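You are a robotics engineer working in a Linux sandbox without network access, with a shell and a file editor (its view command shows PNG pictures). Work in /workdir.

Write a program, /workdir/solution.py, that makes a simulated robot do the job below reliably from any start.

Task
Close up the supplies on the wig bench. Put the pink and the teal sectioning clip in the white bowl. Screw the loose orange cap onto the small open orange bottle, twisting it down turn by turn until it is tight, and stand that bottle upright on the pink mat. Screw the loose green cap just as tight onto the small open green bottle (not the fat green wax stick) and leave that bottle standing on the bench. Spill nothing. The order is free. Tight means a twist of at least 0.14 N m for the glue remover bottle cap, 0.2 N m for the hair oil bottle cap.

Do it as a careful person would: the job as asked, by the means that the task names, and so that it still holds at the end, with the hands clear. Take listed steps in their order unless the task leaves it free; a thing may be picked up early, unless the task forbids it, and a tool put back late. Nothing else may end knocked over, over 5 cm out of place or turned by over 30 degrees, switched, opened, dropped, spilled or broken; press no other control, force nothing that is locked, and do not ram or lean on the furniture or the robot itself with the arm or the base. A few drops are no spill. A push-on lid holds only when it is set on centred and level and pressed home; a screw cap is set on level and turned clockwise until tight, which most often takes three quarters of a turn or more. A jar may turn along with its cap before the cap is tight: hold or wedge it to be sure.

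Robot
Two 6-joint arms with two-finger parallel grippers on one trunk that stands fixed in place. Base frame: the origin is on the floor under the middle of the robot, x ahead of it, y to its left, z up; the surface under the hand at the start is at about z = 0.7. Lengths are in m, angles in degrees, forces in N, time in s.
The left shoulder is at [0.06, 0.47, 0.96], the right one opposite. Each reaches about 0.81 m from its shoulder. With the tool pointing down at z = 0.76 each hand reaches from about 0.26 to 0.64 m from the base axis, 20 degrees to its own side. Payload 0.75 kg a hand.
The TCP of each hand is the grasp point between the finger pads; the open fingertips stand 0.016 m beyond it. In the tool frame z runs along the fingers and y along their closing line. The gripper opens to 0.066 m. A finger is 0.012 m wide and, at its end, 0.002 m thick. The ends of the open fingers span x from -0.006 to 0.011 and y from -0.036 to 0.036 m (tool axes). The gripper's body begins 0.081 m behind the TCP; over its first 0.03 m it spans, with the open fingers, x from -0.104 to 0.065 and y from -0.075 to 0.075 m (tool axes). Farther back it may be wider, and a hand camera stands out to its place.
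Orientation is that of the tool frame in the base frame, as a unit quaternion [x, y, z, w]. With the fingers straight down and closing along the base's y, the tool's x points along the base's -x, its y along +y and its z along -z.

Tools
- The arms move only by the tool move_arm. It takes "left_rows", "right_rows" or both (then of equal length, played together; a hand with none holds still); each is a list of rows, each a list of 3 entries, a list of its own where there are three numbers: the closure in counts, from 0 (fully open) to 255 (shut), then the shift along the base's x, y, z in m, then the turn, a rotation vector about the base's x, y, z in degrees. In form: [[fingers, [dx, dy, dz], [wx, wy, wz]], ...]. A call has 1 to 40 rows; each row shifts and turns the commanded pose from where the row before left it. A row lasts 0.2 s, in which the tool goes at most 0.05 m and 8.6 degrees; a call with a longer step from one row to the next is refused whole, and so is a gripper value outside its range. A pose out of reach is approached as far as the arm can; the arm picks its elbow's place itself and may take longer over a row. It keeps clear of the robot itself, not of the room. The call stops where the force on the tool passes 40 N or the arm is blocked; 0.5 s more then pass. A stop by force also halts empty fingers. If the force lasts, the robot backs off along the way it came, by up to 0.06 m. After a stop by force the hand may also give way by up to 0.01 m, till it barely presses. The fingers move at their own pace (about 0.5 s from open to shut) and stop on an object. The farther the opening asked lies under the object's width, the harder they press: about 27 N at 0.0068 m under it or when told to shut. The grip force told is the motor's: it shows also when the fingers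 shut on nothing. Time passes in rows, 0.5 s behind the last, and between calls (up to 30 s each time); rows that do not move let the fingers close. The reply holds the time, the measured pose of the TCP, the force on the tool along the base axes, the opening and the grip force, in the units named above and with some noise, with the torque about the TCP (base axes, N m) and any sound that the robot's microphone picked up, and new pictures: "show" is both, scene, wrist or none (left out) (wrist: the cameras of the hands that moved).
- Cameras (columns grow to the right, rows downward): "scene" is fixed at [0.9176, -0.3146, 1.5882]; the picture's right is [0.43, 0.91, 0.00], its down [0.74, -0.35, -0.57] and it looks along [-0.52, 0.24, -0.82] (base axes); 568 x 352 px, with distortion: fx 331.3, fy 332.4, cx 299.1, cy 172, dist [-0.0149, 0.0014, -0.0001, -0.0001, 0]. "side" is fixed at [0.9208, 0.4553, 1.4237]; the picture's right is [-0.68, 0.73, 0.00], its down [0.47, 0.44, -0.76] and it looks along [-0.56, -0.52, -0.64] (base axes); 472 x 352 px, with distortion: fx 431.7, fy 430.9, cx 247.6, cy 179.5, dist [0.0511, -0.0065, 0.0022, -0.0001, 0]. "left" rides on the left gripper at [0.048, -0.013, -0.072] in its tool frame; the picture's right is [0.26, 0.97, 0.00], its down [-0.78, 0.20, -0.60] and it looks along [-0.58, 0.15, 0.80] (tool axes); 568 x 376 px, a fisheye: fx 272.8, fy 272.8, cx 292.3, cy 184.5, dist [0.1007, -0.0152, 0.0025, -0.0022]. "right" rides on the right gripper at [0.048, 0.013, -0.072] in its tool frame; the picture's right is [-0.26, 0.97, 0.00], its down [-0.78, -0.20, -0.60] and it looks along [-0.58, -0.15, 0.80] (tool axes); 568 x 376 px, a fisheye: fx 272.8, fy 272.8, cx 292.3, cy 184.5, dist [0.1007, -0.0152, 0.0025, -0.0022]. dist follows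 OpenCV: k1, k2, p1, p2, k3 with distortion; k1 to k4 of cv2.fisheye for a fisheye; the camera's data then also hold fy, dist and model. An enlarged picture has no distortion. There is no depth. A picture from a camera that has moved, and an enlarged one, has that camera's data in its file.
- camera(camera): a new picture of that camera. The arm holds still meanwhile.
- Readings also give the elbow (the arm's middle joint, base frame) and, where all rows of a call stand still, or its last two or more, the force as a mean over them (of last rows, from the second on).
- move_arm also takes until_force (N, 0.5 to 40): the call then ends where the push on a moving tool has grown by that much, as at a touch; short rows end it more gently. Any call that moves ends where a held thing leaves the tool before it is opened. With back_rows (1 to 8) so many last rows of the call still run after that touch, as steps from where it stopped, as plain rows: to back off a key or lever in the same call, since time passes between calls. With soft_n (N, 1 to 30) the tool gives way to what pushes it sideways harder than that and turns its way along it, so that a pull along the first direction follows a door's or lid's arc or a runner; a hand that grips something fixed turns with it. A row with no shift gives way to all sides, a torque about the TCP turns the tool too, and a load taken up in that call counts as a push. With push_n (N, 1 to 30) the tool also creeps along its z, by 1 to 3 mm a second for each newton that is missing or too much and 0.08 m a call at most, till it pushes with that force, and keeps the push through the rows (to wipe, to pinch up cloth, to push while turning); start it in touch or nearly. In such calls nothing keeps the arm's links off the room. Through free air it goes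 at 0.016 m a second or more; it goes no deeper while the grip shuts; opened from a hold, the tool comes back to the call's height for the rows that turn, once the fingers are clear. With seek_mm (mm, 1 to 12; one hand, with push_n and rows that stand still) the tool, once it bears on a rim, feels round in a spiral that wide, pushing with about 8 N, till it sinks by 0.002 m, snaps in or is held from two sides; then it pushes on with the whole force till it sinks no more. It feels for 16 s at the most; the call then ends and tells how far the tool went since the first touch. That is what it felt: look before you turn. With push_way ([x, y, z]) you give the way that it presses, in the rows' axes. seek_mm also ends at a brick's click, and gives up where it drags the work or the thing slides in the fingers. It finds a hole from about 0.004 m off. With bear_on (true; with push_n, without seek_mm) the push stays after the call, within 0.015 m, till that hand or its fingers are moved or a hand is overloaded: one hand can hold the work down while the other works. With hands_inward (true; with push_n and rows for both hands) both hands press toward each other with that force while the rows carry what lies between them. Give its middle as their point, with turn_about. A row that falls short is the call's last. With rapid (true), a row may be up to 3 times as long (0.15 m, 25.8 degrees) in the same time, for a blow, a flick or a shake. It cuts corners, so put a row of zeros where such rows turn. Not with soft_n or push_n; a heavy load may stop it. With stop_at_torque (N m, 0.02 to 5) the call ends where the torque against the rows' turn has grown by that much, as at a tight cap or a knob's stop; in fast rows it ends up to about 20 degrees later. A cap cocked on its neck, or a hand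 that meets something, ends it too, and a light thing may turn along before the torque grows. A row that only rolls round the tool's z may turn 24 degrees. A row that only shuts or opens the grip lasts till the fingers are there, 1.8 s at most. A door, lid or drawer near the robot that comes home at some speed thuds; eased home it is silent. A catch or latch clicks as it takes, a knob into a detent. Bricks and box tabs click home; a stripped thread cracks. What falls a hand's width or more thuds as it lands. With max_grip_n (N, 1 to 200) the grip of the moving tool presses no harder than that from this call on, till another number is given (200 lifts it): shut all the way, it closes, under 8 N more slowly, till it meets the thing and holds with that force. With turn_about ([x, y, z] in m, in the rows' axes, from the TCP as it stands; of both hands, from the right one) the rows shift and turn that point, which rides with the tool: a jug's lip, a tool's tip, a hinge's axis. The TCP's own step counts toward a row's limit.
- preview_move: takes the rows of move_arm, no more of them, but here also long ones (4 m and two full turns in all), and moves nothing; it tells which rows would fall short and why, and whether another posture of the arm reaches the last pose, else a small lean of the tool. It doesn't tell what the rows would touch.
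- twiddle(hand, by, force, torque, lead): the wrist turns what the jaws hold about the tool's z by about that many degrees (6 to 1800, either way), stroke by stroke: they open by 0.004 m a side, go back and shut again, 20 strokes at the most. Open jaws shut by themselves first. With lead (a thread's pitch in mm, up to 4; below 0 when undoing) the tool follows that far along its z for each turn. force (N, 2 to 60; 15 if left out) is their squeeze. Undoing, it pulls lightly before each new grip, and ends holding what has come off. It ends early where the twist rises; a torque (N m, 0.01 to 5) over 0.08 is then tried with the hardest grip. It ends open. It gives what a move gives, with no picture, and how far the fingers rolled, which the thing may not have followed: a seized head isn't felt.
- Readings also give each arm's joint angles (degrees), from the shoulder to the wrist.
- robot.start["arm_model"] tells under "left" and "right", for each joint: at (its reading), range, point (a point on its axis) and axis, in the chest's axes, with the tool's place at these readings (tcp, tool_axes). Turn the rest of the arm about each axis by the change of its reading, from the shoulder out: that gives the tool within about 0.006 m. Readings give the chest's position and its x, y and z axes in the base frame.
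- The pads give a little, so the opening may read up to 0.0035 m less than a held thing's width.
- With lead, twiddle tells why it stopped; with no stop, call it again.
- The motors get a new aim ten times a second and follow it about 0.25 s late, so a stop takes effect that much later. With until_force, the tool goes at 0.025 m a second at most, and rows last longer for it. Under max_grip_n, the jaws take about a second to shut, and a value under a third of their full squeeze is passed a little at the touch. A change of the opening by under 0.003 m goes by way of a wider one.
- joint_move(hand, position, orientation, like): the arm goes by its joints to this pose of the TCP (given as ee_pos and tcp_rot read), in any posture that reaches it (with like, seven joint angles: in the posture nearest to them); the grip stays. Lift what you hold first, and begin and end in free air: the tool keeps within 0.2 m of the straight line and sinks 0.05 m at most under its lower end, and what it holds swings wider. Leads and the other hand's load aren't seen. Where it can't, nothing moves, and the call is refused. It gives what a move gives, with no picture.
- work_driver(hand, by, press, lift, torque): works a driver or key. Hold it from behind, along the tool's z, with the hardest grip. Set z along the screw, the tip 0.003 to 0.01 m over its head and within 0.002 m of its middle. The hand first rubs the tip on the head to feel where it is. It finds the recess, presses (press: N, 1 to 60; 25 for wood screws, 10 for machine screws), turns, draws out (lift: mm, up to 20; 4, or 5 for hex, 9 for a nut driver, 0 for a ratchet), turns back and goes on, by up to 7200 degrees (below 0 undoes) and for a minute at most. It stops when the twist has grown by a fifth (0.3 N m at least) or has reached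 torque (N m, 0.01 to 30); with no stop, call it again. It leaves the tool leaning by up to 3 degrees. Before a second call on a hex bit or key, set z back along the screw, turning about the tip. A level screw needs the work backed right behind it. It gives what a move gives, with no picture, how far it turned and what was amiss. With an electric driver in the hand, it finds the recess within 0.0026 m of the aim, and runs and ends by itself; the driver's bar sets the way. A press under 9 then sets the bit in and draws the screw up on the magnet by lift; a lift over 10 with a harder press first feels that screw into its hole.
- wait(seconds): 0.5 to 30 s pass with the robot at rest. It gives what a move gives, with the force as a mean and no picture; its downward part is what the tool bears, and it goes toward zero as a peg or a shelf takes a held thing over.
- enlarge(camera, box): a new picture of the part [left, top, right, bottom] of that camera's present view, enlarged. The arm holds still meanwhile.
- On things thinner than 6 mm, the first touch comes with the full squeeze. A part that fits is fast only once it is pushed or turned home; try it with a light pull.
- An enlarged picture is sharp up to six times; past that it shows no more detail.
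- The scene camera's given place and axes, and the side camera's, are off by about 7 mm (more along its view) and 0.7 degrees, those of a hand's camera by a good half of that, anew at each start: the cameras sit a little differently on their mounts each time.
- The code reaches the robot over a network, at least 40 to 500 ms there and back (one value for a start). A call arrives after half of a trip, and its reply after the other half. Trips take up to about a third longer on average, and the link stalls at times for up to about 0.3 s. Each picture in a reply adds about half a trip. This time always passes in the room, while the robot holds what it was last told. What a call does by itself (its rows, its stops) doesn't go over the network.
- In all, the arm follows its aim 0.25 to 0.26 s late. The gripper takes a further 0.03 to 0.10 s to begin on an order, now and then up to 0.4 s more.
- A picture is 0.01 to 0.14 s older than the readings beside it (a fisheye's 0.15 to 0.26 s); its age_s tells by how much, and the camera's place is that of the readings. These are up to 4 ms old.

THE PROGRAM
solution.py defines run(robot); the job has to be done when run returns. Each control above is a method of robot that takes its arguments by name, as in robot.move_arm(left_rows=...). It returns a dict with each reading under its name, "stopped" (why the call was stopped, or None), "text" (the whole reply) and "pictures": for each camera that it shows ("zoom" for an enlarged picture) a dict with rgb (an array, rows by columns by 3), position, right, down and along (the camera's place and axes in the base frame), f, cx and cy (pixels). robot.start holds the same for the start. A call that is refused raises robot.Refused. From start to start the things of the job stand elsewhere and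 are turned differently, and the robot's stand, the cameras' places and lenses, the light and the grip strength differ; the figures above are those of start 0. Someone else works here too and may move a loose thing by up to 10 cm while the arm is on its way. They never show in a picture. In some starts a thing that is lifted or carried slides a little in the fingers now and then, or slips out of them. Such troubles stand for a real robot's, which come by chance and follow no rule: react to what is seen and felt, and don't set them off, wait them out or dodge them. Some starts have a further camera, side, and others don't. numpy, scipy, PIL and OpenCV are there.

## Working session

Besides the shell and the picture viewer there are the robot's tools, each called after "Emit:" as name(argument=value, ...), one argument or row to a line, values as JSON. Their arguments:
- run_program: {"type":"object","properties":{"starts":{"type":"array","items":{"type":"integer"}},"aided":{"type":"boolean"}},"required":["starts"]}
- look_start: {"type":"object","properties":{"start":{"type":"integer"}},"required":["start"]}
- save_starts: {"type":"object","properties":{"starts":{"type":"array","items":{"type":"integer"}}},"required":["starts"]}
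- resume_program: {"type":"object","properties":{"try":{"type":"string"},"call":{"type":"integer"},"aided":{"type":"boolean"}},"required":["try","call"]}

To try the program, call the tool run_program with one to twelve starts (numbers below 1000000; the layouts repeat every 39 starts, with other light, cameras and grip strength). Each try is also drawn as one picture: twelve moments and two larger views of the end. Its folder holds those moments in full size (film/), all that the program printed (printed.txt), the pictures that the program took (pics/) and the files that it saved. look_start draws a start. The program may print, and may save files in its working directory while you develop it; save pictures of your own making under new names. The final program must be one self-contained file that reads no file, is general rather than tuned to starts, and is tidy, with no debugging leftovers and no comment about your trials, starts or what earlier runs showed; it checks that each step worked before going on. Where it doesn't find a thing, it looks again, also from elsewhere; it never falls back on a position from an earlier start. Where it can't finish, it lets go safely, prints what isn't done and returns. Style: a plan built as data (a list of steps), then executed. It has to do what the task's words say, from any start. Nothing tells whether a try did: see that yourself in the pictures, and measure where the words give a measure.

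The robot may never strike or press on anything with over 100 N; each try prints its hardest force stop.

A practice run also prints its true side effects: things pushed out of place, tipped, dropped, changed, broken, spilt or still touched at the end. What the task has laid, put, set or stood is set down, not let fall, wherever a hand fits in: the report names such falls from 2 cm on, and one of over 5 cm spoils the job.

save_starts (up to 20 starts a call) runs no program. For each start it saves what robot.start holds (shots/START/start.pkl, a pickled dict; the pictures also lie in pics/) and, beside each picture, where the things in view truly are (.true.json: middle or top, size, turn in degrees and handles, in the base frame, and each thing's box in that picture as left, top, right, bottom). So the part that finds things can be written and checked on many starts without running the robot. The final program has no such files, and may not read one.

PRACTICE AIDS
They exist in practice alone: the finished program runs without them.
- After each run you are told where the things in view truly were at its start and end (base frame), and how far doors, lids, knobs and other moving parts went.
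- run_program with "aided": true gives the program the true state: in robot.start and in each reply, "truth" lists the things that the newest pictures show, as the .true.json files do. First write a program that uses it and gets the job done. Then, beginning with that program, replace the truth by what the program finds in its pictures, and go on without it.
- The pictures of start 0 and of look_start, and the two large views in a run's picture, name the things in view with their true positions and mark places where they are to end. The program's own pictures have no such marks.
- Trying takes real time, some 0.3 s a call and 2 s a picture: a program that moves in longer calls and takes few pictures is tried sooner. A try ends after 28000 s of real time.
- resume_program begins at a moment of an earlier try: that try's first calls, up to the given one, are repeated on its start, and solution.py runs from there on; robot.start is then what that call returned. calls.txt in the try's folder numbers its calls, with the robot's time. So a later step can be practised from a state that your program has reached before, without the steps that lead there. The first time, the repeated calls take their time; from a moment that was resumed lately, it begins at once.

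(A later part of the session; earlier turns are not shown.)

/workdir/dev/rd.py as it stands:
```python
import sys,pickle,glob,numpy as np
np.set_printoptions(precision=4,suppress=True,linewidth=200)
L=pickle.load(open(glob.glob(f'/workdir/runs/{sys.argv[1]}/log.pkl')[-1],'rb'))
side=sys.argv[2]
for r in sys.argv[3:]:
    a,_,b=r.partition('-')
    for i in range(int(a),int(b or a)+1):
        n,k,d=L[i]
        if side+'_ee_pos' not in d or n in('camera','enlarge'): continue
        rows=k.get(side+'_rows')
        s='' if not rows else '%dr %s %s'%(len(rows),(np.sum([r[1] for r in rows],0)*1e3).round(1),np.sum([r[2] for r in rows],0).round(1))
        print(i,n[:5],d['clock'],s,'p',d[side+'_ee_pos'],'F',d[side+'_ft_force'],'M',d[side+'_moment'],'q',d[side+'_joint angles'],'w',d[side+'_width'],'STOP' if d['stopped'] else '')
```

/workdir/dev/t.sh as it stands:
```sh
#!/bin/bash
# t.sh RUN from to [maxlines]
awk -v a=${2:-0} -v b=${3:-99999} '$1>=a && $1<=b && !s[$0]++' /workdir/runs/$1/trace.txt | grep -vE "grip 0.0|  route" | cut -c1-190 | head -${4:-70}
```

```bash
cd /workdir && grep -B12 -A3 XX runs/036_start192/trace.txt; grep -h twists runs/036*/trace.txt; cat dev/b.sh
```

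```text
559    stroke right green cap -> <19>  
560    grip 0.066 -> None right w0.066 f0.0 
560    route right (0.4648 -0.0601 0.8575 y7 l0) -> [(0.4677 -0.0546 0.8617 y45 l12) (0.4663 -0.0573 0.8596 y26 l6) (0.4648 -0.0601 0.8575 y7 l0) (0.4648 -0.0601 0.8575 y7 l0)]  
564    view right -> _ 0.65 [-1.1 -1.3  1.3 -0.   0.1 -0.1] > [-1.1 -1.   1.   0.   0.1 -0.1] s1.0  
565    fit (0.4749 -0.0486 0.7825 y-71 t0) [6] -> [(0.4749 -0.0478 0.7839 y-71 t0) 1] right green cap  
566    grip 0.044 -> None right w0.044 f0.0 
567    uncreep right 0.7 mm elbow 38
568    settle (0.4752 -0.0488 0.8375 y7 l0) 0.003 -> None right e[0.7 0.4 1.5] 0.4 
569    fit (0.4749 -0.0478 0.7825 y-71 t0) [6] -> [(0.4747 -0.0474 0.7842 y-71 t0) 1] right green cap  
574    settle (0.4751 -0.0484 0.8042 y7 l-0) -> None right e[-0.9  0.2  0.3] 0.1 
575    fit (0.4747 -0.0474 0.7825 y-71 t0) [6] -> [(0.4745 -0.0478 0.7843 y-71 t0) 1] right green cap  
585    !! move_arm stopped in row 6 (right hand): the force on the tool passed its limit at 40 N (the readings are from after the stop); the commanded pose is now the measured one stopped in row 6 (right hand): the force on the tool passed its limit at 40 N (the readings are from after the stop); the commanded pose is now the measured one
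585    XX settle (0.4748 -0.0487 0.8043 y7 l-0) the right arm stopped in row 6 (right hand): the force on the tool passed its limit at 40 N (the readings are from after the stop)
585  > start_over
586   grip 0.064 -> None right w0.0639 f0.0 
590   grip 0.066 -> None right w0.0639 f0.1 
309    twists [4, 10, 6, 1, 1, 0, 4, 6, 0, -2, 5, 5, 5, 7, 3, 2, 6, 9, 9, 13, 10, 8, 5, 8, 6, 8, 7] w 0.0224 []
340    twists [5, 0, 4, 8, 8, 7, 7, 13, 8, 16, 10, 12, 6, 6, 10, 7, 9, 6] w 0.0224 []
367    twists [4, 2, 6, 1, 3, 1, 4, 7, 20, 28, 31] w 0.0224 []
538    twists [9, 2, 0, 3, 0, 5, 4, 2, 3, 2, 10, 8, 8, 6, 6, 8, 11, 11, 8, 6, 4, -3, 6, 11, -1, 0, 3] w 0.0224 []
568    twists [7, 6, 5, 4, 6, 0, 6, 7, 7, 1, 9, 2, 3, 1, 11, 4, 3, 5] w 0.0224 []
585    twists [5, -1, 11, 11, 9, 22, 29, 41] w 0.0224 []
276    twists [4, 2, 3, 3, 2, 3, 2, 0, -1, 1, 7, 4, 4, 11, 4, 0, 6, 5, 2, 7, 5, 5, 3, 5, 10, 7, 10] w 0.0222 []
306    twists [4, 7, 5, 7, -1, 6, 4, 6, 6, 1, 6, 8, 8, 1, 7, 7, 4, 4] w 0.0226 []
331    twists [4, 7, 6, 4, 6, 3, 1, 10, 13, 20, 25, 34] w 0.0222 []
582    twists [2, 0, 6, 1, 4, 5, 4, 5, 5, 0, 6, 4, 2, 1, 1, 5, 4, 3, 5, 4, 3, 6, 5, 5, 5, 5, 9] w 0.0222 []
607    twists [3, 2, 2, 10, 5, 5, 8, 5, 8, 2, 9, 8, 8, 8, 8, 7, 6, 7] w 0.0226 []
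626    twists [2, 9, 1, 10, 7, 9, 8, 18, 26, 36, 44] w 0.0226 []
317    twists [1, 6, -2, -1, 6, 2, 2, 6, 3, 7, 7, 5, 8, 1, 5, 6, 3, 3, -2, 9, 6, 9, 1, 4, 7, 6, 2] w 0.0224 []
346    twists [6, 6, 7, 4, 10, 4, 6, 6, 5, 5, 9, 6, 6, 9, 6, 6, 10, 6] w 0.0221 []
368    twists [11, 7, 0, 6, 9, 5, 18, 18, 26, 30] w 0.0224 []
589    twists [0, 3, 0, 3, 3, 3, -2, 4, -2, 9, 6, 4, 6, 6, 10, 10, 5, 8, 6, 10, 10, 9, 9, 14, 6, 8, 10] w 0.022 []
616    twists [7, 6, 8, 6, 9, 5, 6, 8, 6, 6, 5, 8, 9, 11, 4, 11, 10, 6] w 0.0221 []
636    twists [5, 6, 7, 1, 13, 19, 29, 41] w 0.0224 []
291    twists [5, 1, -2, 3, 6, 3, 4, 4, 3, 5, 6, 1, 5, 3, 4, 3, 1, 1, 5, 6, 7, 10, 3, 7, 7, 6, 11] w 0.0224 []
316    twists [12, 7, 5, 9, 8, 10, 8, 7, 8, 6, 8, 12, 7, 4, 4, 7, 7, 5] w 0.0226 []
346    twists [3, 6, 1, 3, 6, 5, -1, 12, 16, 21, 29, 36] w 0.0224 []
566    twists [1, 10, 3, 3, 5, 7, 7, 5, 6, 8, 5, 5, 7, 6, 7, 7, 8, 8, 7, 7, 11, 2, 7, 11, 8, 8, 8] w 0.0224 []
592    twists [10, 10, 5, 10, 9, 9, 10, 12, 10, 8, 8, 7, 7, 2, 5, 9, 10, 5] w 0.0226 []
609    twists [4, 7, 6, 4, 14, 23, 33, 38, 25, 41] w 0.0226 []
290    twists [0, 2, 3, 2, -1, -3, 2, 3, 5, 2, 10, 10, 10, 8, 9, 7, 6, 9, 1, 9, 8, 3, 7, 3, 7, 0, 9] w 0.0224 []
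315    twists [4, 12, 8, 8, 8, 7, 6, 8, 7, 4, 6, 7, 6, 7, 9, 5, 2, 9] w 0.0225 []
330    twists [4, -1, 11, 7, 7, 18, 23, 31] w 0.0226 []
535    twists [5, -1, 7, 4, 7, 4, 4, 2, 0, 7, 3, 1, 5, 4, 2, 1, 3, 6, 7, 5, 0, 5, 3, 3, 5, 8, 3] w 0.0224 []
563    twists [3, 6, 4, 10, 5, 1, 1, 5, 4, 3, 3, 2, 1, 6, 5, 7, 4, 8] w 0.0225 []
578    twists [5, 7, 8, 3, 13, 31, 29, 45] w 0.0222 []
316    twists [3, 6, 3, 2, -1, 7, 1, 1, 5, 6, 8, 4, 6, 4, 5, 6, 8, 6, 8, 12, 10, 10, 10, 5, 9, 6, 1] w 0.0225 []
341    twists [8, 4, 7, 10, 6, 11, 6, 8, 10, 9, 3, 10, 3, 5, 4, 6, 6, 2] w 0.0225 []
363    twists [7, 5, 4, 1, 5, 14, 26, 26, 33] w 0.0225 []
589    twists [7, 2, 5, 3, 3, 0, 5, 4, 6, 3, -1, 4, 4, 4, 1, 5, 5, 5, 10, 6, 5, 9, 11, 8, 6, 11, 3] w 0.0222 []
622    twists [7, 4, 7, 10, 12, 14, 14, 13, 11, 10, 13, 15, 7, 10, 9, 10, 7, 9] w 0.0222 []
644    twists [8, 6, 4, 4, 5, 16, 27, 24, 34, 42] w 0.0225 []
308    twists [2, 4, 3, 3, 2, 3, 5, -1, 3, 4, 7, 2, 2, 3, 8, 10, 5, 3, 9, 6, 6, 12, 9, 4, 6, 5, 6] w 0.0225 []
333    twists [4, 5, 5, 6, 4, 12, 3, 3, 7, 7, 6, 5, 11, 2, 4, 8, -2, 7] w 0.0225 []
353    twists [2, 6, 9, 6, 7, 13, 19, 31, 26] w 0.0223 []
560    twists [3, 2, 3, 3, 5, 1, 4, 6, 5, 4, 2, 5, 6, 3, 3, 4, 2, 1, 3, 5, 4, 4, 7, 12, 7, 11, 6] w 0.0223 []
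591    twists [5, 3, 8, 4, 5, 8, 7, 5, 7, 6, 10, 9, 4, 5, 10, 6, 8, 8] w 0.0223 []
608    twists [8, 5, 5, 7, 2, 8, 12, 21, 32, 42] w 0.0225 []
308    twists [2, 4, 0, 1, 1, 2, 0, 1, 5, 4, 4, 2, 1, 4, 8, 6, 2, 9, 10, 4, 5, 7, 7, 7, 2, 8, 13] w 0.0223 []
337    twists [4, 6, 6, 5, 1, 5, 7, 5, 7, 7, 6, 5, 9, 11, 10, 7, 12, 9] w 0.022 []
352    twists [8, 3, 9, 8, 10, 16, 23, 29] w 0.0226 []
633     twists [2, 3, 3, 2, 5, 2, 3, 4, 6] w 0.0325 []
699    twists [0, 4, 2, 2, 0, 4, 2, 3, 4, 8, 4, 6, 6, 3, 3, 7, 7, 7, 11, 9, 11, 8, 4, 7, 6, 9, 10] w 0.0223 []
725    twists [3, 10, 6, 7, 3, 4, 8, 10, 11, 3, 9, 12, 8, 8, 5, 9, 5, 9] w 0.0223 []
745    twists [5, 8, 6, 5, 10, 19, 33, 33, 32] w 0.0223 []
#!/bin/bash
# dev build (with logging); "final" builds the plain program
cd /workdir; if [ "$1" = final ]; then cat src/*.py > solution.py; else (cat src/*.py; sed -e '/^exec(open/{r dev/spies.py' -e 'd}' dev/wrap.py) > solution.py; fi; python -m py_compile solution.py
```

```bash
cd /workdir && python dev/rd.py 036_start192 right 574-592; dev/t.sh 036_start192 575 640; sed -n 572,592p runs/036_start192/calls.txt | cut -c1-400
```

```text
574 move_ 646.7 1r [ 4.7  1.6 15.2] [ 1.  -1.4 -0.2] p [0.4818, -0.0777, 0.8039] F [-16.0, -15.6, -2.9] M [0.33, -0.21, -0.06] q [42.3, 60.3, 0.0, 40.0, 1.9, 82.4, 35.1] w 0.044 
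576 move_ 647.6 1r [0. 0. 0.] [-0.1  0.1 -3. ] p [0.4824, -0.0769, 0.8042] F [9.1, 8.8, -1.9] M [-0.35, 0.24, 0.04] q [42.3, 60.3, 0.0, 40.0, 1.9, 82.1, 37.8] w 0.044 
577 move_ 648.4 1r [0. 0. 0.] [-0.1  0.1 -3. ] p [0.4822, -0.0771, 0.8044] F [-13.0, -11.6, -3.5] M [0.24, -0.28, 0.02] q [42.3, 60.3, 0.0, 39.9, 1.9, 82.3, 40.8] w 0.044 
578 move_ 649.2 1r [0. 0. 0.] [-0.1  0.1 -3. ] p [0.4823, -0.077, 0.8047] F [-12.3, -10.8, -2.1] M [0.17, -0.21, 0.02] q [42.3, 60.3, 0.0, 39.9, 1.9, 82.3, 43.6] w 0.044 
579 move_ 649.9 1r [0. 0. 0.] [-0.1  0.1 -3. ] p [0.4824, -0.077, 0.8051] F [-12.2, -11.1, -2.3] M [0.21, -0.23, 0.01] q [42.3, 60.3, 0.0, 39.9, 1.9, 82.3, 46.6] w 0.044 
580 move_ 650.7 1r [0. 0. 0.] [-0.1  0.1 -3. ] p [0.4824, -0.077, 0.8055] F [-13.0, -10.6, -3.1] M [0.13, -0.17, 0.04] q [42.3, 60.3, 0.0, 39.8, 1.9, 82.4, 49.5] w 0.044 
581 move_ 651.4 1r [0. 0. 0.] [-0.1  0.1 -3. ] p [0.4825, -0.077, 0.8055] F [-12.9, -11.1, -2.2] M [0.09, -0.14, 0.02] q [42.3, 60.3, 0.0, 39.7, 1.9, 82.5, 52.7] w 0.044 
582 move_ 652.2 1r [0. 0. 0.] [-0.1  0.1 -3. ] p [0.4827, -0.077, 0.8057] F [-11.6, -9.9, -1.9] M [0.02, -0.12, 0.03] q [42.3, 60.3, 0.0, 39.7, 1.9, 82.5, 55.8] w 0.044 
583 move_ 653.0 1r [0. 0. 0.] [-0.1  0.1 -3. ] p [0.4828, -0.0768, 0.8059] F [13.3, 11.7, -0.4] M [-0.22, 0.23, 0.05] q [42.3, 60.2, 0.0, 39.7, 1.9, 82.4, 58.5] w 0.044 
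584 move_ 653.7 1r [0. 0. 0.] [-0.1  0.1 -3. ] p [0.483, -0.0767, 0.8058] F [13.7, 11.6, -1.0] M [-0.25, 0.24, 0.07] q [42.3, 60.2, 0.0, 39.8, 1.9, 82.3, 61.7] w 0.044 
585 move_ 655.6 6r [ 2.9 -1.1 13.1] [ 0.7 -1.6 26.9] p [0.4835, -0.0785, 0.8068] F [-2.6, -1.7, 0.5] M [0.14, -0.04, 0.0] q [42.2, 60.1, 0.0, 39.9, 1.7, 82.5, 36.2] w 0.044 STOP
586 move_ 656.6 1r [0. 0. 0.] [0. 0. 0.] p [0.4836, -0.0786, 0.8068] F [-3.9, -5.0, -0.3] M [0.17, -0.1, -0.01] q [42.2, 60.1, 0.0, 39.9, 1.7, 82.5, 36.2] w 0.0639 
587 move_ 658.1 5r [ 2.3  2.5 55.9] [ 1.4 -1.5  0.2] p [0.4837, -0.0786, 0.8408] F [-3.7, -4.0, -9.7] M [0.27, -0.19, 0.02] q [42.2, 58.5, 0.0, 36.5, 1.6, 87.6, 36.2] w 0.0639 
588 move_ 659.1 2r [-13.  -11.5   8.6] [-0.3  0.4  0.1] p [0.4729, -0.0878, 0.8573] F [27.1, 24.8, -0.9] M [-0.2, 0.19, 0.0] q [42.2, 52.2, 0.0, 45.5, 1.8, 84.7, 35.8] w 0.0639 
589 move_ 660.0 1r [ 0.1 -0.4 -9.2] [-0.5  0.7  0. ] p [0.4728, -0.0878, 0.8552] F [-1.0, -1.2, -3.8] M [0.19, -0.21, 0.03] q [42.2, 52.2, 0.0, 45.9, 1.8, 84.3, 35.8] w 0.0639 
590 move_ 661.6 1r [0. 0. 0.] [0. 0. 0.] p [0.4721, -0.0887, 0.8556] F [4.0, 4.0, 1.1] M [-0.13, 0.27, -0.02] q [42.2, 52.2, 0.0, 45.9, 1.7, 84.6, 35.8] w 0.0639 
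591 move_ 663.6 7r [ -56.5 -148.4   81.2] [-1.6  4.3 10.3] p [0.4198, -0.2302, 0.9403] F [17.9, 12.2, -0.1] M [0.23, -0.18, -0.07] q [32.6, 22.3, 0.0, 82.6, 2.4, 82.8, 15.9] w 0.0639 
592 move_ 665.7 7r [ -56.  -142.7   74.8] [-0.1  4.8  3.7] p [0.366, -0.373, 1.0224] F [15.6, 5.6, 2.8] M [0.16, -0.36, 0.0] q [16.5, 1.1, 0.0, 96.7, 1.7, 94.2, -3.8] w 0.0639 
575    fit (0.4747 -0.0474 0.7825 y-71 t0) [6] -> [(0.4745 -0.0478 0.7843 y-71 t0) 1] right green cap  
585    !! move_arm stopped in row 6 (right hand): the force on the tool passed its limit at 40 N (the readings are from after the stop); the commanded pose is now the measured one stopped in
585    XX settle (0.4748 -0.0487 0.8043 y7 l-0) the right arm stopped in row 6 (right hand): the force on the tool passed its limit at 40 N (the readings are from after the stop)
585  > start_over
593   > let_stand left
601   > look_round
602    view scene -> _  
603    view left -> _ 0.67 [-0.7  1.2  0.5 -0.   0.1 -0.1] > [-0.5  1.2  0.7  0.   0.1 -0.1] s2.2  
604    view right -> _ 0.74 [ 0.7 -0.2 -1.3  0.6  0.2 -0. ] > [ 0.6 -0.1 -1.3  0.6  0.2 -0. ] s1.0  
605    fit (0.2954 0.0277 0.7000 y0 t0) [6] 0.05 -> [(0.2945 0.0282 0.6987 y0 t1) 0.89] left white bowl  
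606    fit (0.5717 -0.1926 0.7030 y29 t0) [6] 0.05 -> [(0.5713 -0.1923 0.6999 y29 t1) 0.973] right orange bottle  
607    fit (0.4752 -0.0478 0.7000 y-71 t0) [6] 0.05 -> [(0.4757 -0.0487 0.7003 y-71 t1) 0.848] scene green bottle  
607    shows_inside teal clip -> True  
607    shows_inside pink clip -> True  
607  > screw_on green cap green bottle 0.2
607   station green bottle green cap 3.52 (0.4482 0.0623 0.7000 y84 t0) holder right 3s
607   > bring green bottle [[0 (0.4482 0.0623 0.7000 y84 t0)]]
607    transfer green bottle [[0 (0.4482 0.0623 0.7000 y84 t0)]] [left right] [] -> [right (0.4757 -0.0487 0.7000 y45 t0) (0.0006 0.0000 0.0530 y0 l30)]  
607    > take right green bottle (0.0006 0.0000 0.0530 y0 l30)
610     view right -> _ 0.57 [-2.  -0.8 -0.3  0.2 -0.1 -0.1] > [-1.8 -0.9 -0.2  0.2 -0.1 -0.1] s1.0  
611     fit (0.4757 -0.0487 0.7000 y45 t0) [6] -> [(0.4747 -0.0484 0.7029 y45 t0) 0.897] right green bottle  
614     settle (0.4628 -0.0605 0.7833 y45 l30) 0.003 -> None right e[-1.  -0.9 -0.1] 0.2 
615     fit (0.4747 -0.0484 0.7000 y45 t0) [6] -> [(0.4778 -0.0457 0.6978 y45 t0) 0.904] right green bottle  
617     settle (0.4787 -0.0452 0.7508 y45 l30) -> None right e[-1.4  0.4  0.7] 0.3 
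618     fit (0.4778 -0.0457 0.7000 y45 t0) [6] -> [(0.4776 -0.0460 0.6988 y45 t1) 0.786] right green bottle  
619     grip 0 -> None right w0.0325 f32.7 
619    > put right [[0 (0.4482 0.0623 0.7000 y84 t0)]] None
619     > carry right [[0 (0.4482 0.0623 0.7000 y84 t0)]]
620      fit (0.4776 -0.0460 0.7000 y45 t0) [6] -> [(0.4769 -0.0461 0.6989 y45 t1) 0.762] right green bottle  
620      check_load right 0.004 -> None  
622      fit (0.4741 -0.0483 0.7102 y45 t2) [6] -> [(0.4743 -0.0491 0.7102 y45 t2) 0.735] right green bottle  
622      check_load right 0.004 -> None  
624      fit (0.4211 -0.0321 0.7134 y49 t1) [6] -> [(0.4215 -0.0331 0.7133 y49 t2) 0.731] right green bottle  
624      check_load right 0.004 -> None  
626      fit (0.4347 0.0166 0.7167 y52 t0) [6] -> [(0.4351 0.0157 0.7165 y52 t1) 0.808] right green bottle  
626      check_load right 0.004 -> None  
629      fit (0.4469 0.0614 0.7163 y54 t0) [6] -> [(0.4473 0.0605 0.7161 y54 t1) 0.814] right green bottle  
629      check_load right -> None  
631     settle (0.4473 0.0626 0.7609 y54 l31) 0.002 0.04 -> None right e[-2.3 -0.9 -1.6] 0.5 
633     lower right (0.4482 0.0623 0.7000 y54 t0) -> None at (0.4506 0.0643 0.7001 y54 t1) F[11.2 12.1  5.7]  
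633     twists [2, 3, 3, 2, 5, 2, 3, 4, 6] w 0.0325 []
640    fit (0.4482 0.0623 0.7000 y54 t0) [6] -> [(0.4481 0.0620 0.7033 y54 t0) 0.816] right green bottle  
640   > take right green bottle (-0.0079 0.0000 0.0594 y0 l80)
572 644.9 s move_arm
573 645.9 s move_arm
574 646.7 s move_arm
575 646.7 s enlarge
576 647.6 s move_arm
577 648.4 s move_arm
578 649.2 s move_arm
579 649.9 s move_arm
580 650.7 s move_arm
581 651.4 s move_arm
582 652.2 s move_arm
583 653.0 s move_arm
584 653.7 s move_arm
585 655.6 s move_arm
586 656.6 s move_arm
587 658.1 s move_arm
588 659.1 s move_arm
589 660.0 s move_arm
590 661.6 s move_arm
591 663.6 s move_arm
592 665.7 s move_arm
```

```bash
cd /workdir && cat src/40_arm.py
```

```text
# ---------------------------------------------------------------- the arms

UPPER_ARM, FOREARM, HAND, CRANK = 0.30585, 0.3, 0.19974, 11.227
JOINT_LOW = np.array([-170, -100, 20, -90, -100, -172])
JOINT_HIGH = np.array([170, 68, 172, 90, 122, 172])
FINGER_CORNERS = np.array([[-0.004, 0, 0.017], [0.011, 0, 0.017], [-0.004, 0.004, 0.017], [0.011, 0.004, 0.017],
                           [-0.03, 0, -0.06], [0.024, 0, -0.06], [-0.03, 0.04, -0.06], [0.024, 0.04, -0.06],
                           [0.02, 0.024, -0.03]])
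FINGER_BALLS = np.array([[0.003, 0.001, 0.011, 0.006], [0.003, 0.004, 0, 0.008], [0.002, 0.008, -0.015, 0.013],
                         [0, 0.013, -0.032, 0.018], [-0.003, 0.02, -0.055, 0.026]])
HAND_BALLS = np.array([[0.048, 0.01, -0.08, 0.022], [0, 0.055, -0.1, 0.025], [0, 0.02, -0.1, 0.03]])
WRIST_BALLS = np.array([[-0.08, 0, -0.11, 0.03], [0, 0, -0.14, 0.04], [0, 0, -0.2, 0.04]])
TRAVEL_HEIGHT, STEADYING_HEIGHT = 0.16, 0.058
SHORTFALL = re.compile(r"out of reach.*?row (\d+).*?short by ([\d.]+) m and ([\d.]+) degrees")
# The likely size of an arm's flaws: six joint offsets, three sags, and the map's shift (mm), turn and stretch (%).
FLAW_SIZES = np.array([1.5, 1.5, 1.5, 3, 3, 3, 0.7, 0.7, 0.5, 15, 15, 2, 0.3, 0.3, 0.7, 1.4])
MAP_MIDDLE = upright([0.45, 0, BENCH])
SIGHTING_ERROR = np.array([1.5, 1.5, 1.2, 0.3, 0.3, 0.3])


def tool_axes(yaw, lean=0.0, roll=0.0):
    """Fingers down, then swung by `lean` toward the heading `yaw`, then rolled about themselves."""
    return about_z(yaw) @ about_y(180 - lean) @ about_z(roll)


def between(start, end, count):
    """Poses on the straight way from start to end, without the start."""
    change = start.change_to(end)
    return [start.nudged(change * share) for share in np.arange(1, count + 1) / count]


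def strides(start, end, shift, angle):
    """How many steps it takes from start to end, with no more than that shift and that angle in each."""
    return int(max(norm(end.p - start.p) / shift, norm(turn_of(end.R @ start.R.T)) / angle)) + 1


def traced(poses, shift=0.015, angle=8):
    """The way through these poses in short steps."""
    steps = poses[:1]
    for start, end in zip(poses, poses[1:]):
        steps += between(start, end, strides(start, end, shift, angle))
    return steps


def sideways(tool):
    return tool.R[2, 2] > -0.3


def hand_balls(opening):
    """Balls (x, y, z, radius) in the tool frame that make up a hand."""
    half = np.r_[FINGER_BALLS + [0, opening / 2, 0, 0], HAND_BALLS]
    return np.r_[half, half * [1, -1, 1, 1], WRIST_BALLS]


OPEN_HAND = hand_balls(FULL_OPENING)


def placed(balls, pose):
    return np.c_[pose(balls[:, :3]), balls[:, 3]]


def surfaces(balls):
    """Points on each of the balls."""
    return balls[:, None, :3] + balls[:, None, 3:] * unit(lattice(*[(-1, 0, 1)] * 3))


def levers(joints):
    """How far the upper arm, the forearm and the hand each stand out."""
    return np.sin(np.radians(np.cumsum(joints[[1, 2, 4]]) + [CRANK, 0, 0])) * [UPPER_ARM, FOREARM, HAND]


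def joint_errors(joints, flaws):
    """How far each joint truly lies from its reading."""
    elbow, wrist, tip = levers(joints)
    sags = flaws[6:9] * [3 * elbow + 2 * wrist + tip, 3 * wrist + 1.5 * tip, 5 * tip]
    return flaws[:6] + [0, sags[0], sags[1], 0, sags[2], 0]


def footing(flaws):
    """The robot's base frame on the bench map."""
    return MAP_MIDDLE.nudged(flaws[9:15]) @ MAP_MIDDLE.inverse()


def stretch(point, flaws):
    """How far the error in the map's scale shifts a point."""
    return flaws[15] / 100 * (point - MAP_MIDDLE.p)


def joint_lags(joints):
    """How far each joint trails its command when it goes down and when it goes up."""
    elbow, wrist, tip = levers(joints)
    return np.array([[-0.15, -1.55 - 5 * elbow, -0.8 + 2 * tip, -0.2, -0.25 - 2 * tip, -0.2],
                     [0.15, 0.6 - 1.9 * (elbow + wrist + tip), 0.15 + tip, 0.2, 0.25 - tip, 0.2]])


class Arm:
    """One arm. Poses are those on the bench map unless they are called motor poses."""

    def __init__(self, link, side):
        self.link, self.side = link, side
        self.mirror = -1 if side == "left" else 1
        self.shoulder = np.array([0.06, -0.47 * self.mirror, 0.96])
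        self.flaws, self.sightings, self.footing = np.zeros(len(FLAW_SIZES)), [], upright(np.zeros(3))
        self.aim, self.trim = self.idle_aim(), np.zeros((2, 6))
        self.opening = FULL_OPENING
        self.mount = None  # the camera in the tool frame
        self.held, self.load = None, None  # the carried thing, and its pose in the tool frame

    def read(self, name):
        return np.array(self.link.readings[f"{self.side}_{name}"])

    def reading(self):
        return Pose(self.read("ee_pos"), Rotation.from_quat(self.read("tcp_rot")).as_matrix())

    def idle_aim(self):
        """The motor pose that holds the arm where it has been stopped."""
        joints = self.inverse(self.reading())
        return self.forward(joints + 0.7 * joint_lags(joints).mean(0))

    def azimuth(self, point):
        return bearing(point - self.shoulder)

    def pose(self):
        joints = self.inverse(self.reading())
        pose = self.footing @ self.forward(joints + joint_errors(joints, self.flaws))
        return pose.shifted(stretch(over(pose.p, 0), self.flaws))

    def joints(self, pose):
        """The joint readings at which the tool truly has this pose."""
        joints = self.inverse(self.footing.inverse() @ pose.shifted(-stretch(over(pose.p, 0), self.flaws)))
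        return joints - joint_errors(joints - self.flaws[:6], self.flaws)

    def found_at(self, pose, anchor):
        """Notes where the tool is, as told from that point of the map. All such sightings give the flaws."""
        self.sightings = [sighting for sighting in self.sightings if norm(sighting[0].p - pose.p) > 0.04]
        self.sightings.append((pose, anchor, self.inverse(self.reading())))

        def misses(flaws):
            base = footing(flaws)
            pairs = [(seen.shifted(-stretch(point, flaws)), base @ self.forward(joints + joint_errors(joints, flaws)))
                     for seen, point, joints in self.sightings]
            return np.array([seen.change_to(reckoned) for seen, reckoned in pairs]) / SIGHTING_ERROR

        for softness in (8, 3, 2):
            trust = 1 / np.hypot(1, norm(misses(self.flaws)) / softness)[:, None]
            self.flaws = least_squares(
                lambda x: np.r_[(trust * misses(x)).ravel(), x / FLAW_SIZES], self.flaws, max_nfev=3).x
        self.footing = footing(self.flaws)

    def forward(self, joints):
        base = about_z(self.mirror * joints[0])
        upper, fore = base @ about_y(joints[1] + CRANK), base @ about_y(joints[1] + joints[2])
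        axes = fore @ about_z(self.mirror * joints[3]) @ about_y(joints[4]) @ about_z(self.mirror * joints[5])
        return Pose(self.shoulder + UPPER_ARM * upper[:, 2] + FOREARM * fore[:, 2] + HAND * axes[:, 2], axes)

    def inverse(self, motor):
        wrist = motor.p - HAND * motor.R[:, 2] - self.shoulder
        reach = norm(wrist)
        raised, dropped = (np.degrees(np.arccos(min((a * a + reach * reach - b * b) / (2 * a * reach), 1)))
                           for a, b in ((UPPER_ARM, FOREARM), (FOREARM, UPPER_ARM)))
        upper, fore = tilt_of(wrist / reach) - raised, tilt_of(wrist / reach) + dropped
        rest = (about_z(bearing(wrist)) @ about_y(fore)).T @ motor.R
        sign = 1 if abs(bearing(rest[:, 2])) < (65 if sideways(motor) else 115) else -1
        roll, bend = bearing(sign * rest[:, 2]), sign * tilt_of(rest[:, 2])
        twist = bearing(((about_z(roll) @ about_y(bend)).T @ rest)[:, 0])
        return np.array([self.mirror * bearing(wrist), upper - CRANK, fore - upper + CRANK,
                         self.mirror * roll, bend, self.mirror * twist])

    def reaches(self, pose, spare=0.0):
        joints = self.joints(pose.shifted(spare * heading(self.azimuth(pose.p))))
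        bend = -joints[4] if sideways(pose) else joints[4]
        if bend < 12 or np.any((joints < JOINT_LOW) | (joints > JOINT_HIGH)):
            return False
        x, _, z, radius = placed(OPEN_HAND, self.forward(joints)).T
        clearance = np.hypot(np.maximum(x - TRUNK_FRONT, 0), np.maximum(z - TRUNK_TOP, 0)) - radius
        return clearance.min() > TRUNK_MARGIN + 1.3 * spare

    def way_out(self, tool):
        """Where the fingers are just clear of what they were round, and where the hand is clear of everything."""
        near = tool.along(-0.035)
        rise = max(BENCH + TRAVEL_HEIGHT - near.p[2], 0)
        high = near.shifted(rise * UP) if sideways(tool) else near.along(rise / tool.R[2, 2])
        wrist = high.along(-HAND).p - self.shoulder
        return near, high.shifted(-unit(wrist) * np.clip(norm(wrist) - 0.58, 0, 0.015))

    def strain(self, pose):
        """A cost for a twisted wrist and a stretched arm."""
        joints = self.joints(pose)
        return (0.3 * (joints[5] / 90) ** 2 + 0.3 * (joints[3] / 45) ** 2
                + max(joints[1] - 62, 0) ** 2 / 30 + max(45 - joints[2], 0) ** 2 / 200)

    def lookout(self, inward, distance=0.33, lean=-10):
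        """A pose high over the bench, turned by that angle toward the other arm."""
        yaw = self.mirror * inward
        return Pose(over(self.shoulder + distance * heading(yaw), 0.32), tool_axes(yaw, lean))

    def send(self, aims):
        """Commands these motor poses one after the other, as far as the arm can follow."""
        steps, closure = [self.aim], int(round(255 * (1 - self.opening / FULL_OPENING)))
        for aim in aims:
            steps += between(steps[-1], aim, strides(steps[-1], aim, 0.048, 8.3))
        for index in range(0, len(steps) - 1, 40):
            part = steps[index:index + 41]
            changes = [start.change_to(end) for start, end in zip(part, part[1:])]
            rows = [[closure, (change[:3] / 1000).tolist(), change[3:].tolist()] for change in changes]
            self.aim = part[-1]
            short = SHORTFALL.search(self.move("move_arm", **{f"{self.side}_rows": rows}))
            if short:
                row = int(short[1]) - 1
                sizes = norm(changes[row].reshape(2, 3))
                missing = sizes @ [1000 * float(short[2]), float(short[3])] / (sizes @ sizes + 1e-9)
                self.aim = part[row].nudged(changes[row] * max(1 - missing, 0))
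                return

    def move(self, name, **arguments):
        reply = self.link.call(name, **arguments)
        if self.held:
            self.held.pose = self.pose() @ self.load
        if reply["stopped"]:
            self.aim, self.trim = self.idle_aim(), np.zeros((2, 6))
            raise Trouble(f"the {self.side} arm {reply['stopped'].split(';')[0]}")
        if self.held and not self.grips(self.held):
            raise Trouble(f"{self.held} has left the fingers")
        return reply["text"]

    def glide(self, goal, speed=0.06, free=True):
        """Goes straight to the goal, leading each joint by its lag. In free air it learns the lags."""
        start, end = self.reading(), self.forward(self.joints(goal))
        count = strides(start, end, 0.2 * speed, 6)
        before = self.inverse(start)
        lag, aims = self.inverse(self.aim) - before, []
        for pose in between(start, end, count):
            joints = self.inverse(pose)
            rising, moving = joints > before, np.abs(joints - before) * count > 0.04
            lag = np.where(moving, np.choose(rising, joint_lags(joints) + self.trim), lag)
            aims.append(self.forward(joints + lag))
            before = joints
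        self.send(aims + aims[-1:])
        leeway = 0.014 + 0.1 * max(speed - 0.07, 0)
        if free and not self.bears():
            missing = np.clip(joints - self.inverse(self.reading()), -0.6, 0.6) * moving
            self.trim = np.clip(self.trim + missing * [~rising, rising], -0.9, 0.9)
            leeway += 5 * self.uncreep()
        if free and norm(self.reading().p - end.p) > leeway:
            self.trim = np.zeros((2, 6))
            raise Trouble(f"the {self.side} hand met something")

    def uncreep(self):
        """The motors' aim creeps from where it is reckoned to be. A stretched elbow's lag tells by how much."""
        joints, wrist = self.inverse(self.reading()), self.aim.along(-HAND).p - self.shoulder
        lag = self.inverse(self.aim)[2] - joints[2]
        excess = np.clip(lag - np.clip(lag, *joint_lags(joints)[:, 2] + [-0.3, 0.3]), -2.5, 2.5)
        if joints[2] > 55 or abs(excess) < 0.4:
            return 0.0
        creep = FOREARM * np.sin(np.radians(joints[2] - CRANK) / 2) * np.radians(excess)
        self.aim, self.trim = self.aim.shifted(creep * unit(wrist)), np.zeros((2, 6))
        return abs(creep)

    def bears(self):
        """Whether more pushes up on the hand than the joints' friction accounts for."""
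        return self.read("ft_force")[2] > 17

    def rest(self):
        """Takes the lead off the joints, so that they do not creep on."""
        joints = self.inverse(self.reading())
        self.send([self.forward(joints + (joint_lags(joints) + self.trim).mean(0))])

    def is_at(self, goal, tolerance):
        pose = self.pose()
        return norm((pose.p - goal.p) * [1, 1, 0.7]) < tolerance and norm(turn_of(pose.R @ goal.R.T)) < 800 * tolerance

    def settle(self, goal, tolerance=0.0015, speed=0.06):
        for _ in range(6):
            self.glide(goal, speed)
            if self.is_at(goal, tolerance) or self.bears():
                break
        self.rest()

    def swing(self, goal):
        """Goes by the joints, through free air."""
        joints = self.joints(goal)
        joints += np.choose(joints > self.inverse(self.reading()), joint_lags(joints))
        aim = self.forward(joints)
        self.move("joint_move", hand=self.side, position=aim.p.tolist(), like=np.insert(joints, 2, 0).tolist(),
                  orientation=Rotation.from_matrix(aim.R).as_quat().tolist())
        self.aim, self.trim = aim, np.zeros((2, 6))

    def press(self, depth):
        """Bears down on what is under the hand, by aiming that far below it."""
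        self.send([self.aim.shifted(-depth * UP)])

    def twist(self, angle):
        """Rolls the hand clockwise and returns the torque that is read against it."""
        self.send([self.aim.rolled(angle)])
        return -self.read("moment") @ self.reading().R[:, 2]

    def grip(self, opening):
        if opening != self.opening:
            self.opening = opening
            self.send([self.aim])

    def grips(self, thing):
        narrowest = 2 * NECK_RADIUS if thing.shape.name == "bottle" else thing.shape.width
        return narrowest - 0.005 < self.read("width") < thing.shape.width + 0.002

    def steadied(self):
        """The pose of the bottle that stands on the bench between the fingers."""
        pose = self.pose() @ self.load
        return upright(pose.along(STEADYING_HEIGHT).p - STEADYING_HEIGHT * UP, bearing(pose.R[:, 0]))

    def fingers(self):
        """Points all through each finger."""
        corners = FINGER_CORNERS + [0, self.read("width") / 2 - 0.0005, 0]
        return [self.pose()(filled(corners * [1, side, 1])) for side in (1, -1)]

    def body(self):
        """Points on each of the balls that make up the arm."""
        pose, elbow = self.pose(), self.read("elbow")
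        links = np.r_[np.linspace(self.shoulder, elbow, 7), np.linspace(elbow, pose.along(-HAND).p, 7)]
        return np.r_[surfaces(np.c_[links, np.full(len(links), 0.05)]), pose(surfaces(hand_balls(self.read("width"))))]


class Link:
    """The calls to the robot, and its latest readings."""

    def __init__(self, robot):
        self.robot, self.readings = robot, robot.start

    def call(self, name, **arguments):
        try:
            reply = getattr(self.robot, name)(**arguments)
        except self.robot.Refused as refusal:
            raise Trouble(f"{name} was refused: {refusal}") from refusal
        if "left_ee_pos" in reply:
            self.readings = reply
        return reply
```

```bash
cd /workdir && dev/b.sh final && wc -l solution.py && grep -nE "open\(|pickle|trace|truth|imwrite|savez" solution.py; tail -80 solution.py
```

```text
1943 solution.py
769:def traced(poses, shift=0.015, angle=8):
1404:                    cost += (room.crowding(balls, traced([clip.pose @ grasp, end]))
1442:                way = traced([start, *poses])[1:]
1618:            stops = traced([arm.pose(), *self.planner.route(arm, end)], 0.09, 90)

    def clear_hands(self):
        """Lets go with both hands and parks them, one that steadies a bottle last."""
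        for arm in sorted(self.arms, key=lambda arm: sideways(arm.pose())):
            self.let_go(arm)
            self.park(arm)

    def start_over(self):
        """Clears the hands and looks round. What cannot be carried to a free place is set down on the spot."""
        for attempt in range(6):
            try:
                for arm in self.arms:
                    if arm.held and attempt > 2:
                        self.let_stand(arm)
                self.clear_hands()
                return self.look_round()
            except Trouble as trouble:
                print(f"While letting go: {trouble}.")


# ---------------------------------------------------------------- the plan

@dataclass
class Step:
    text: str
    action: Callable
    check: Callable
    arguments: tuple
    tries: int = 8

    def unseen(self, worker):
        return [thing for thing in worker.unseen if thing in self.arguments]

    def is_done(self, worker):
        return not self.unseen(worker) and self.check(worker, *self.arguments)

    def attempt(self, worker):
        self.tries -= 1
        if self.unseen(worker):
            self.tries -= 2
            raise Trouble(f"{self.unseen(worker)[0]} is not to be seen")
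        self.action(worker, *self.arguments)


def make_plan():
    """The things of the job, in the order in which they are looked for, and its steps."""
    bowl, teal, pink = Thing("white", BOWL), Thing("teal", CLIP), Thing("pink", CLIP)
    orange, green = Thing("orange", BOTTLE), Thing("green", BOTTLE)
    orange_cap, green_cap = Thing("orange", CAP), Thing("green", CAP)
    return [bowl, orange, green, orange_cap, green_cap, teal, pink], [
        Step("put the pink clip in the bowl", Worker.put_in, Worker.is_in, (pink, bowl)),
        Step("put the teal clip in the bowl", Worker.put_in, Worker.is_in, (teal, bowl)),
        Step("screw the orange cap tight", Worker.screw_on, Worker.is_tight, (orange_cap, orange, 0.14)),
        Step("stand the orange bottle on the mat", Worker.stand_on_mat, Worker.is_on_mat, (orange,)),
        Step("screw the green cap tight", Worker.screw_on, Worker.is_tight, (green_cap, green, 0.2)),
        Step("leave the green bottle standing near its place", Worker.put_back, Worker.is_near_home, (green,)),
    ]


def run(robot):
    things, plan = make_plan()
    worker = Worker(robot, things)

    def pending():
        return [step for step in plan if step.tries > 0 and not step.is_done(worker)]

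    worker.start_over()
    while pending():
        try:
            while pending():
                step = pending()[0]
                step.attempt(worker)
        except Trouble as trouble:
            print(f"Trying to {step.text}: {trouble}.")
            worker.planner.note_failure()
        worker.start_over()
    for step in plan:
        print(f"{'Done' if step.is_done(worker) else 'NOT DONE'}: {step.text}.")
    for cap, twist in worker.twists.items():
        print(f"Twist measured on {cap}: {twist:.2f} N m.")
```

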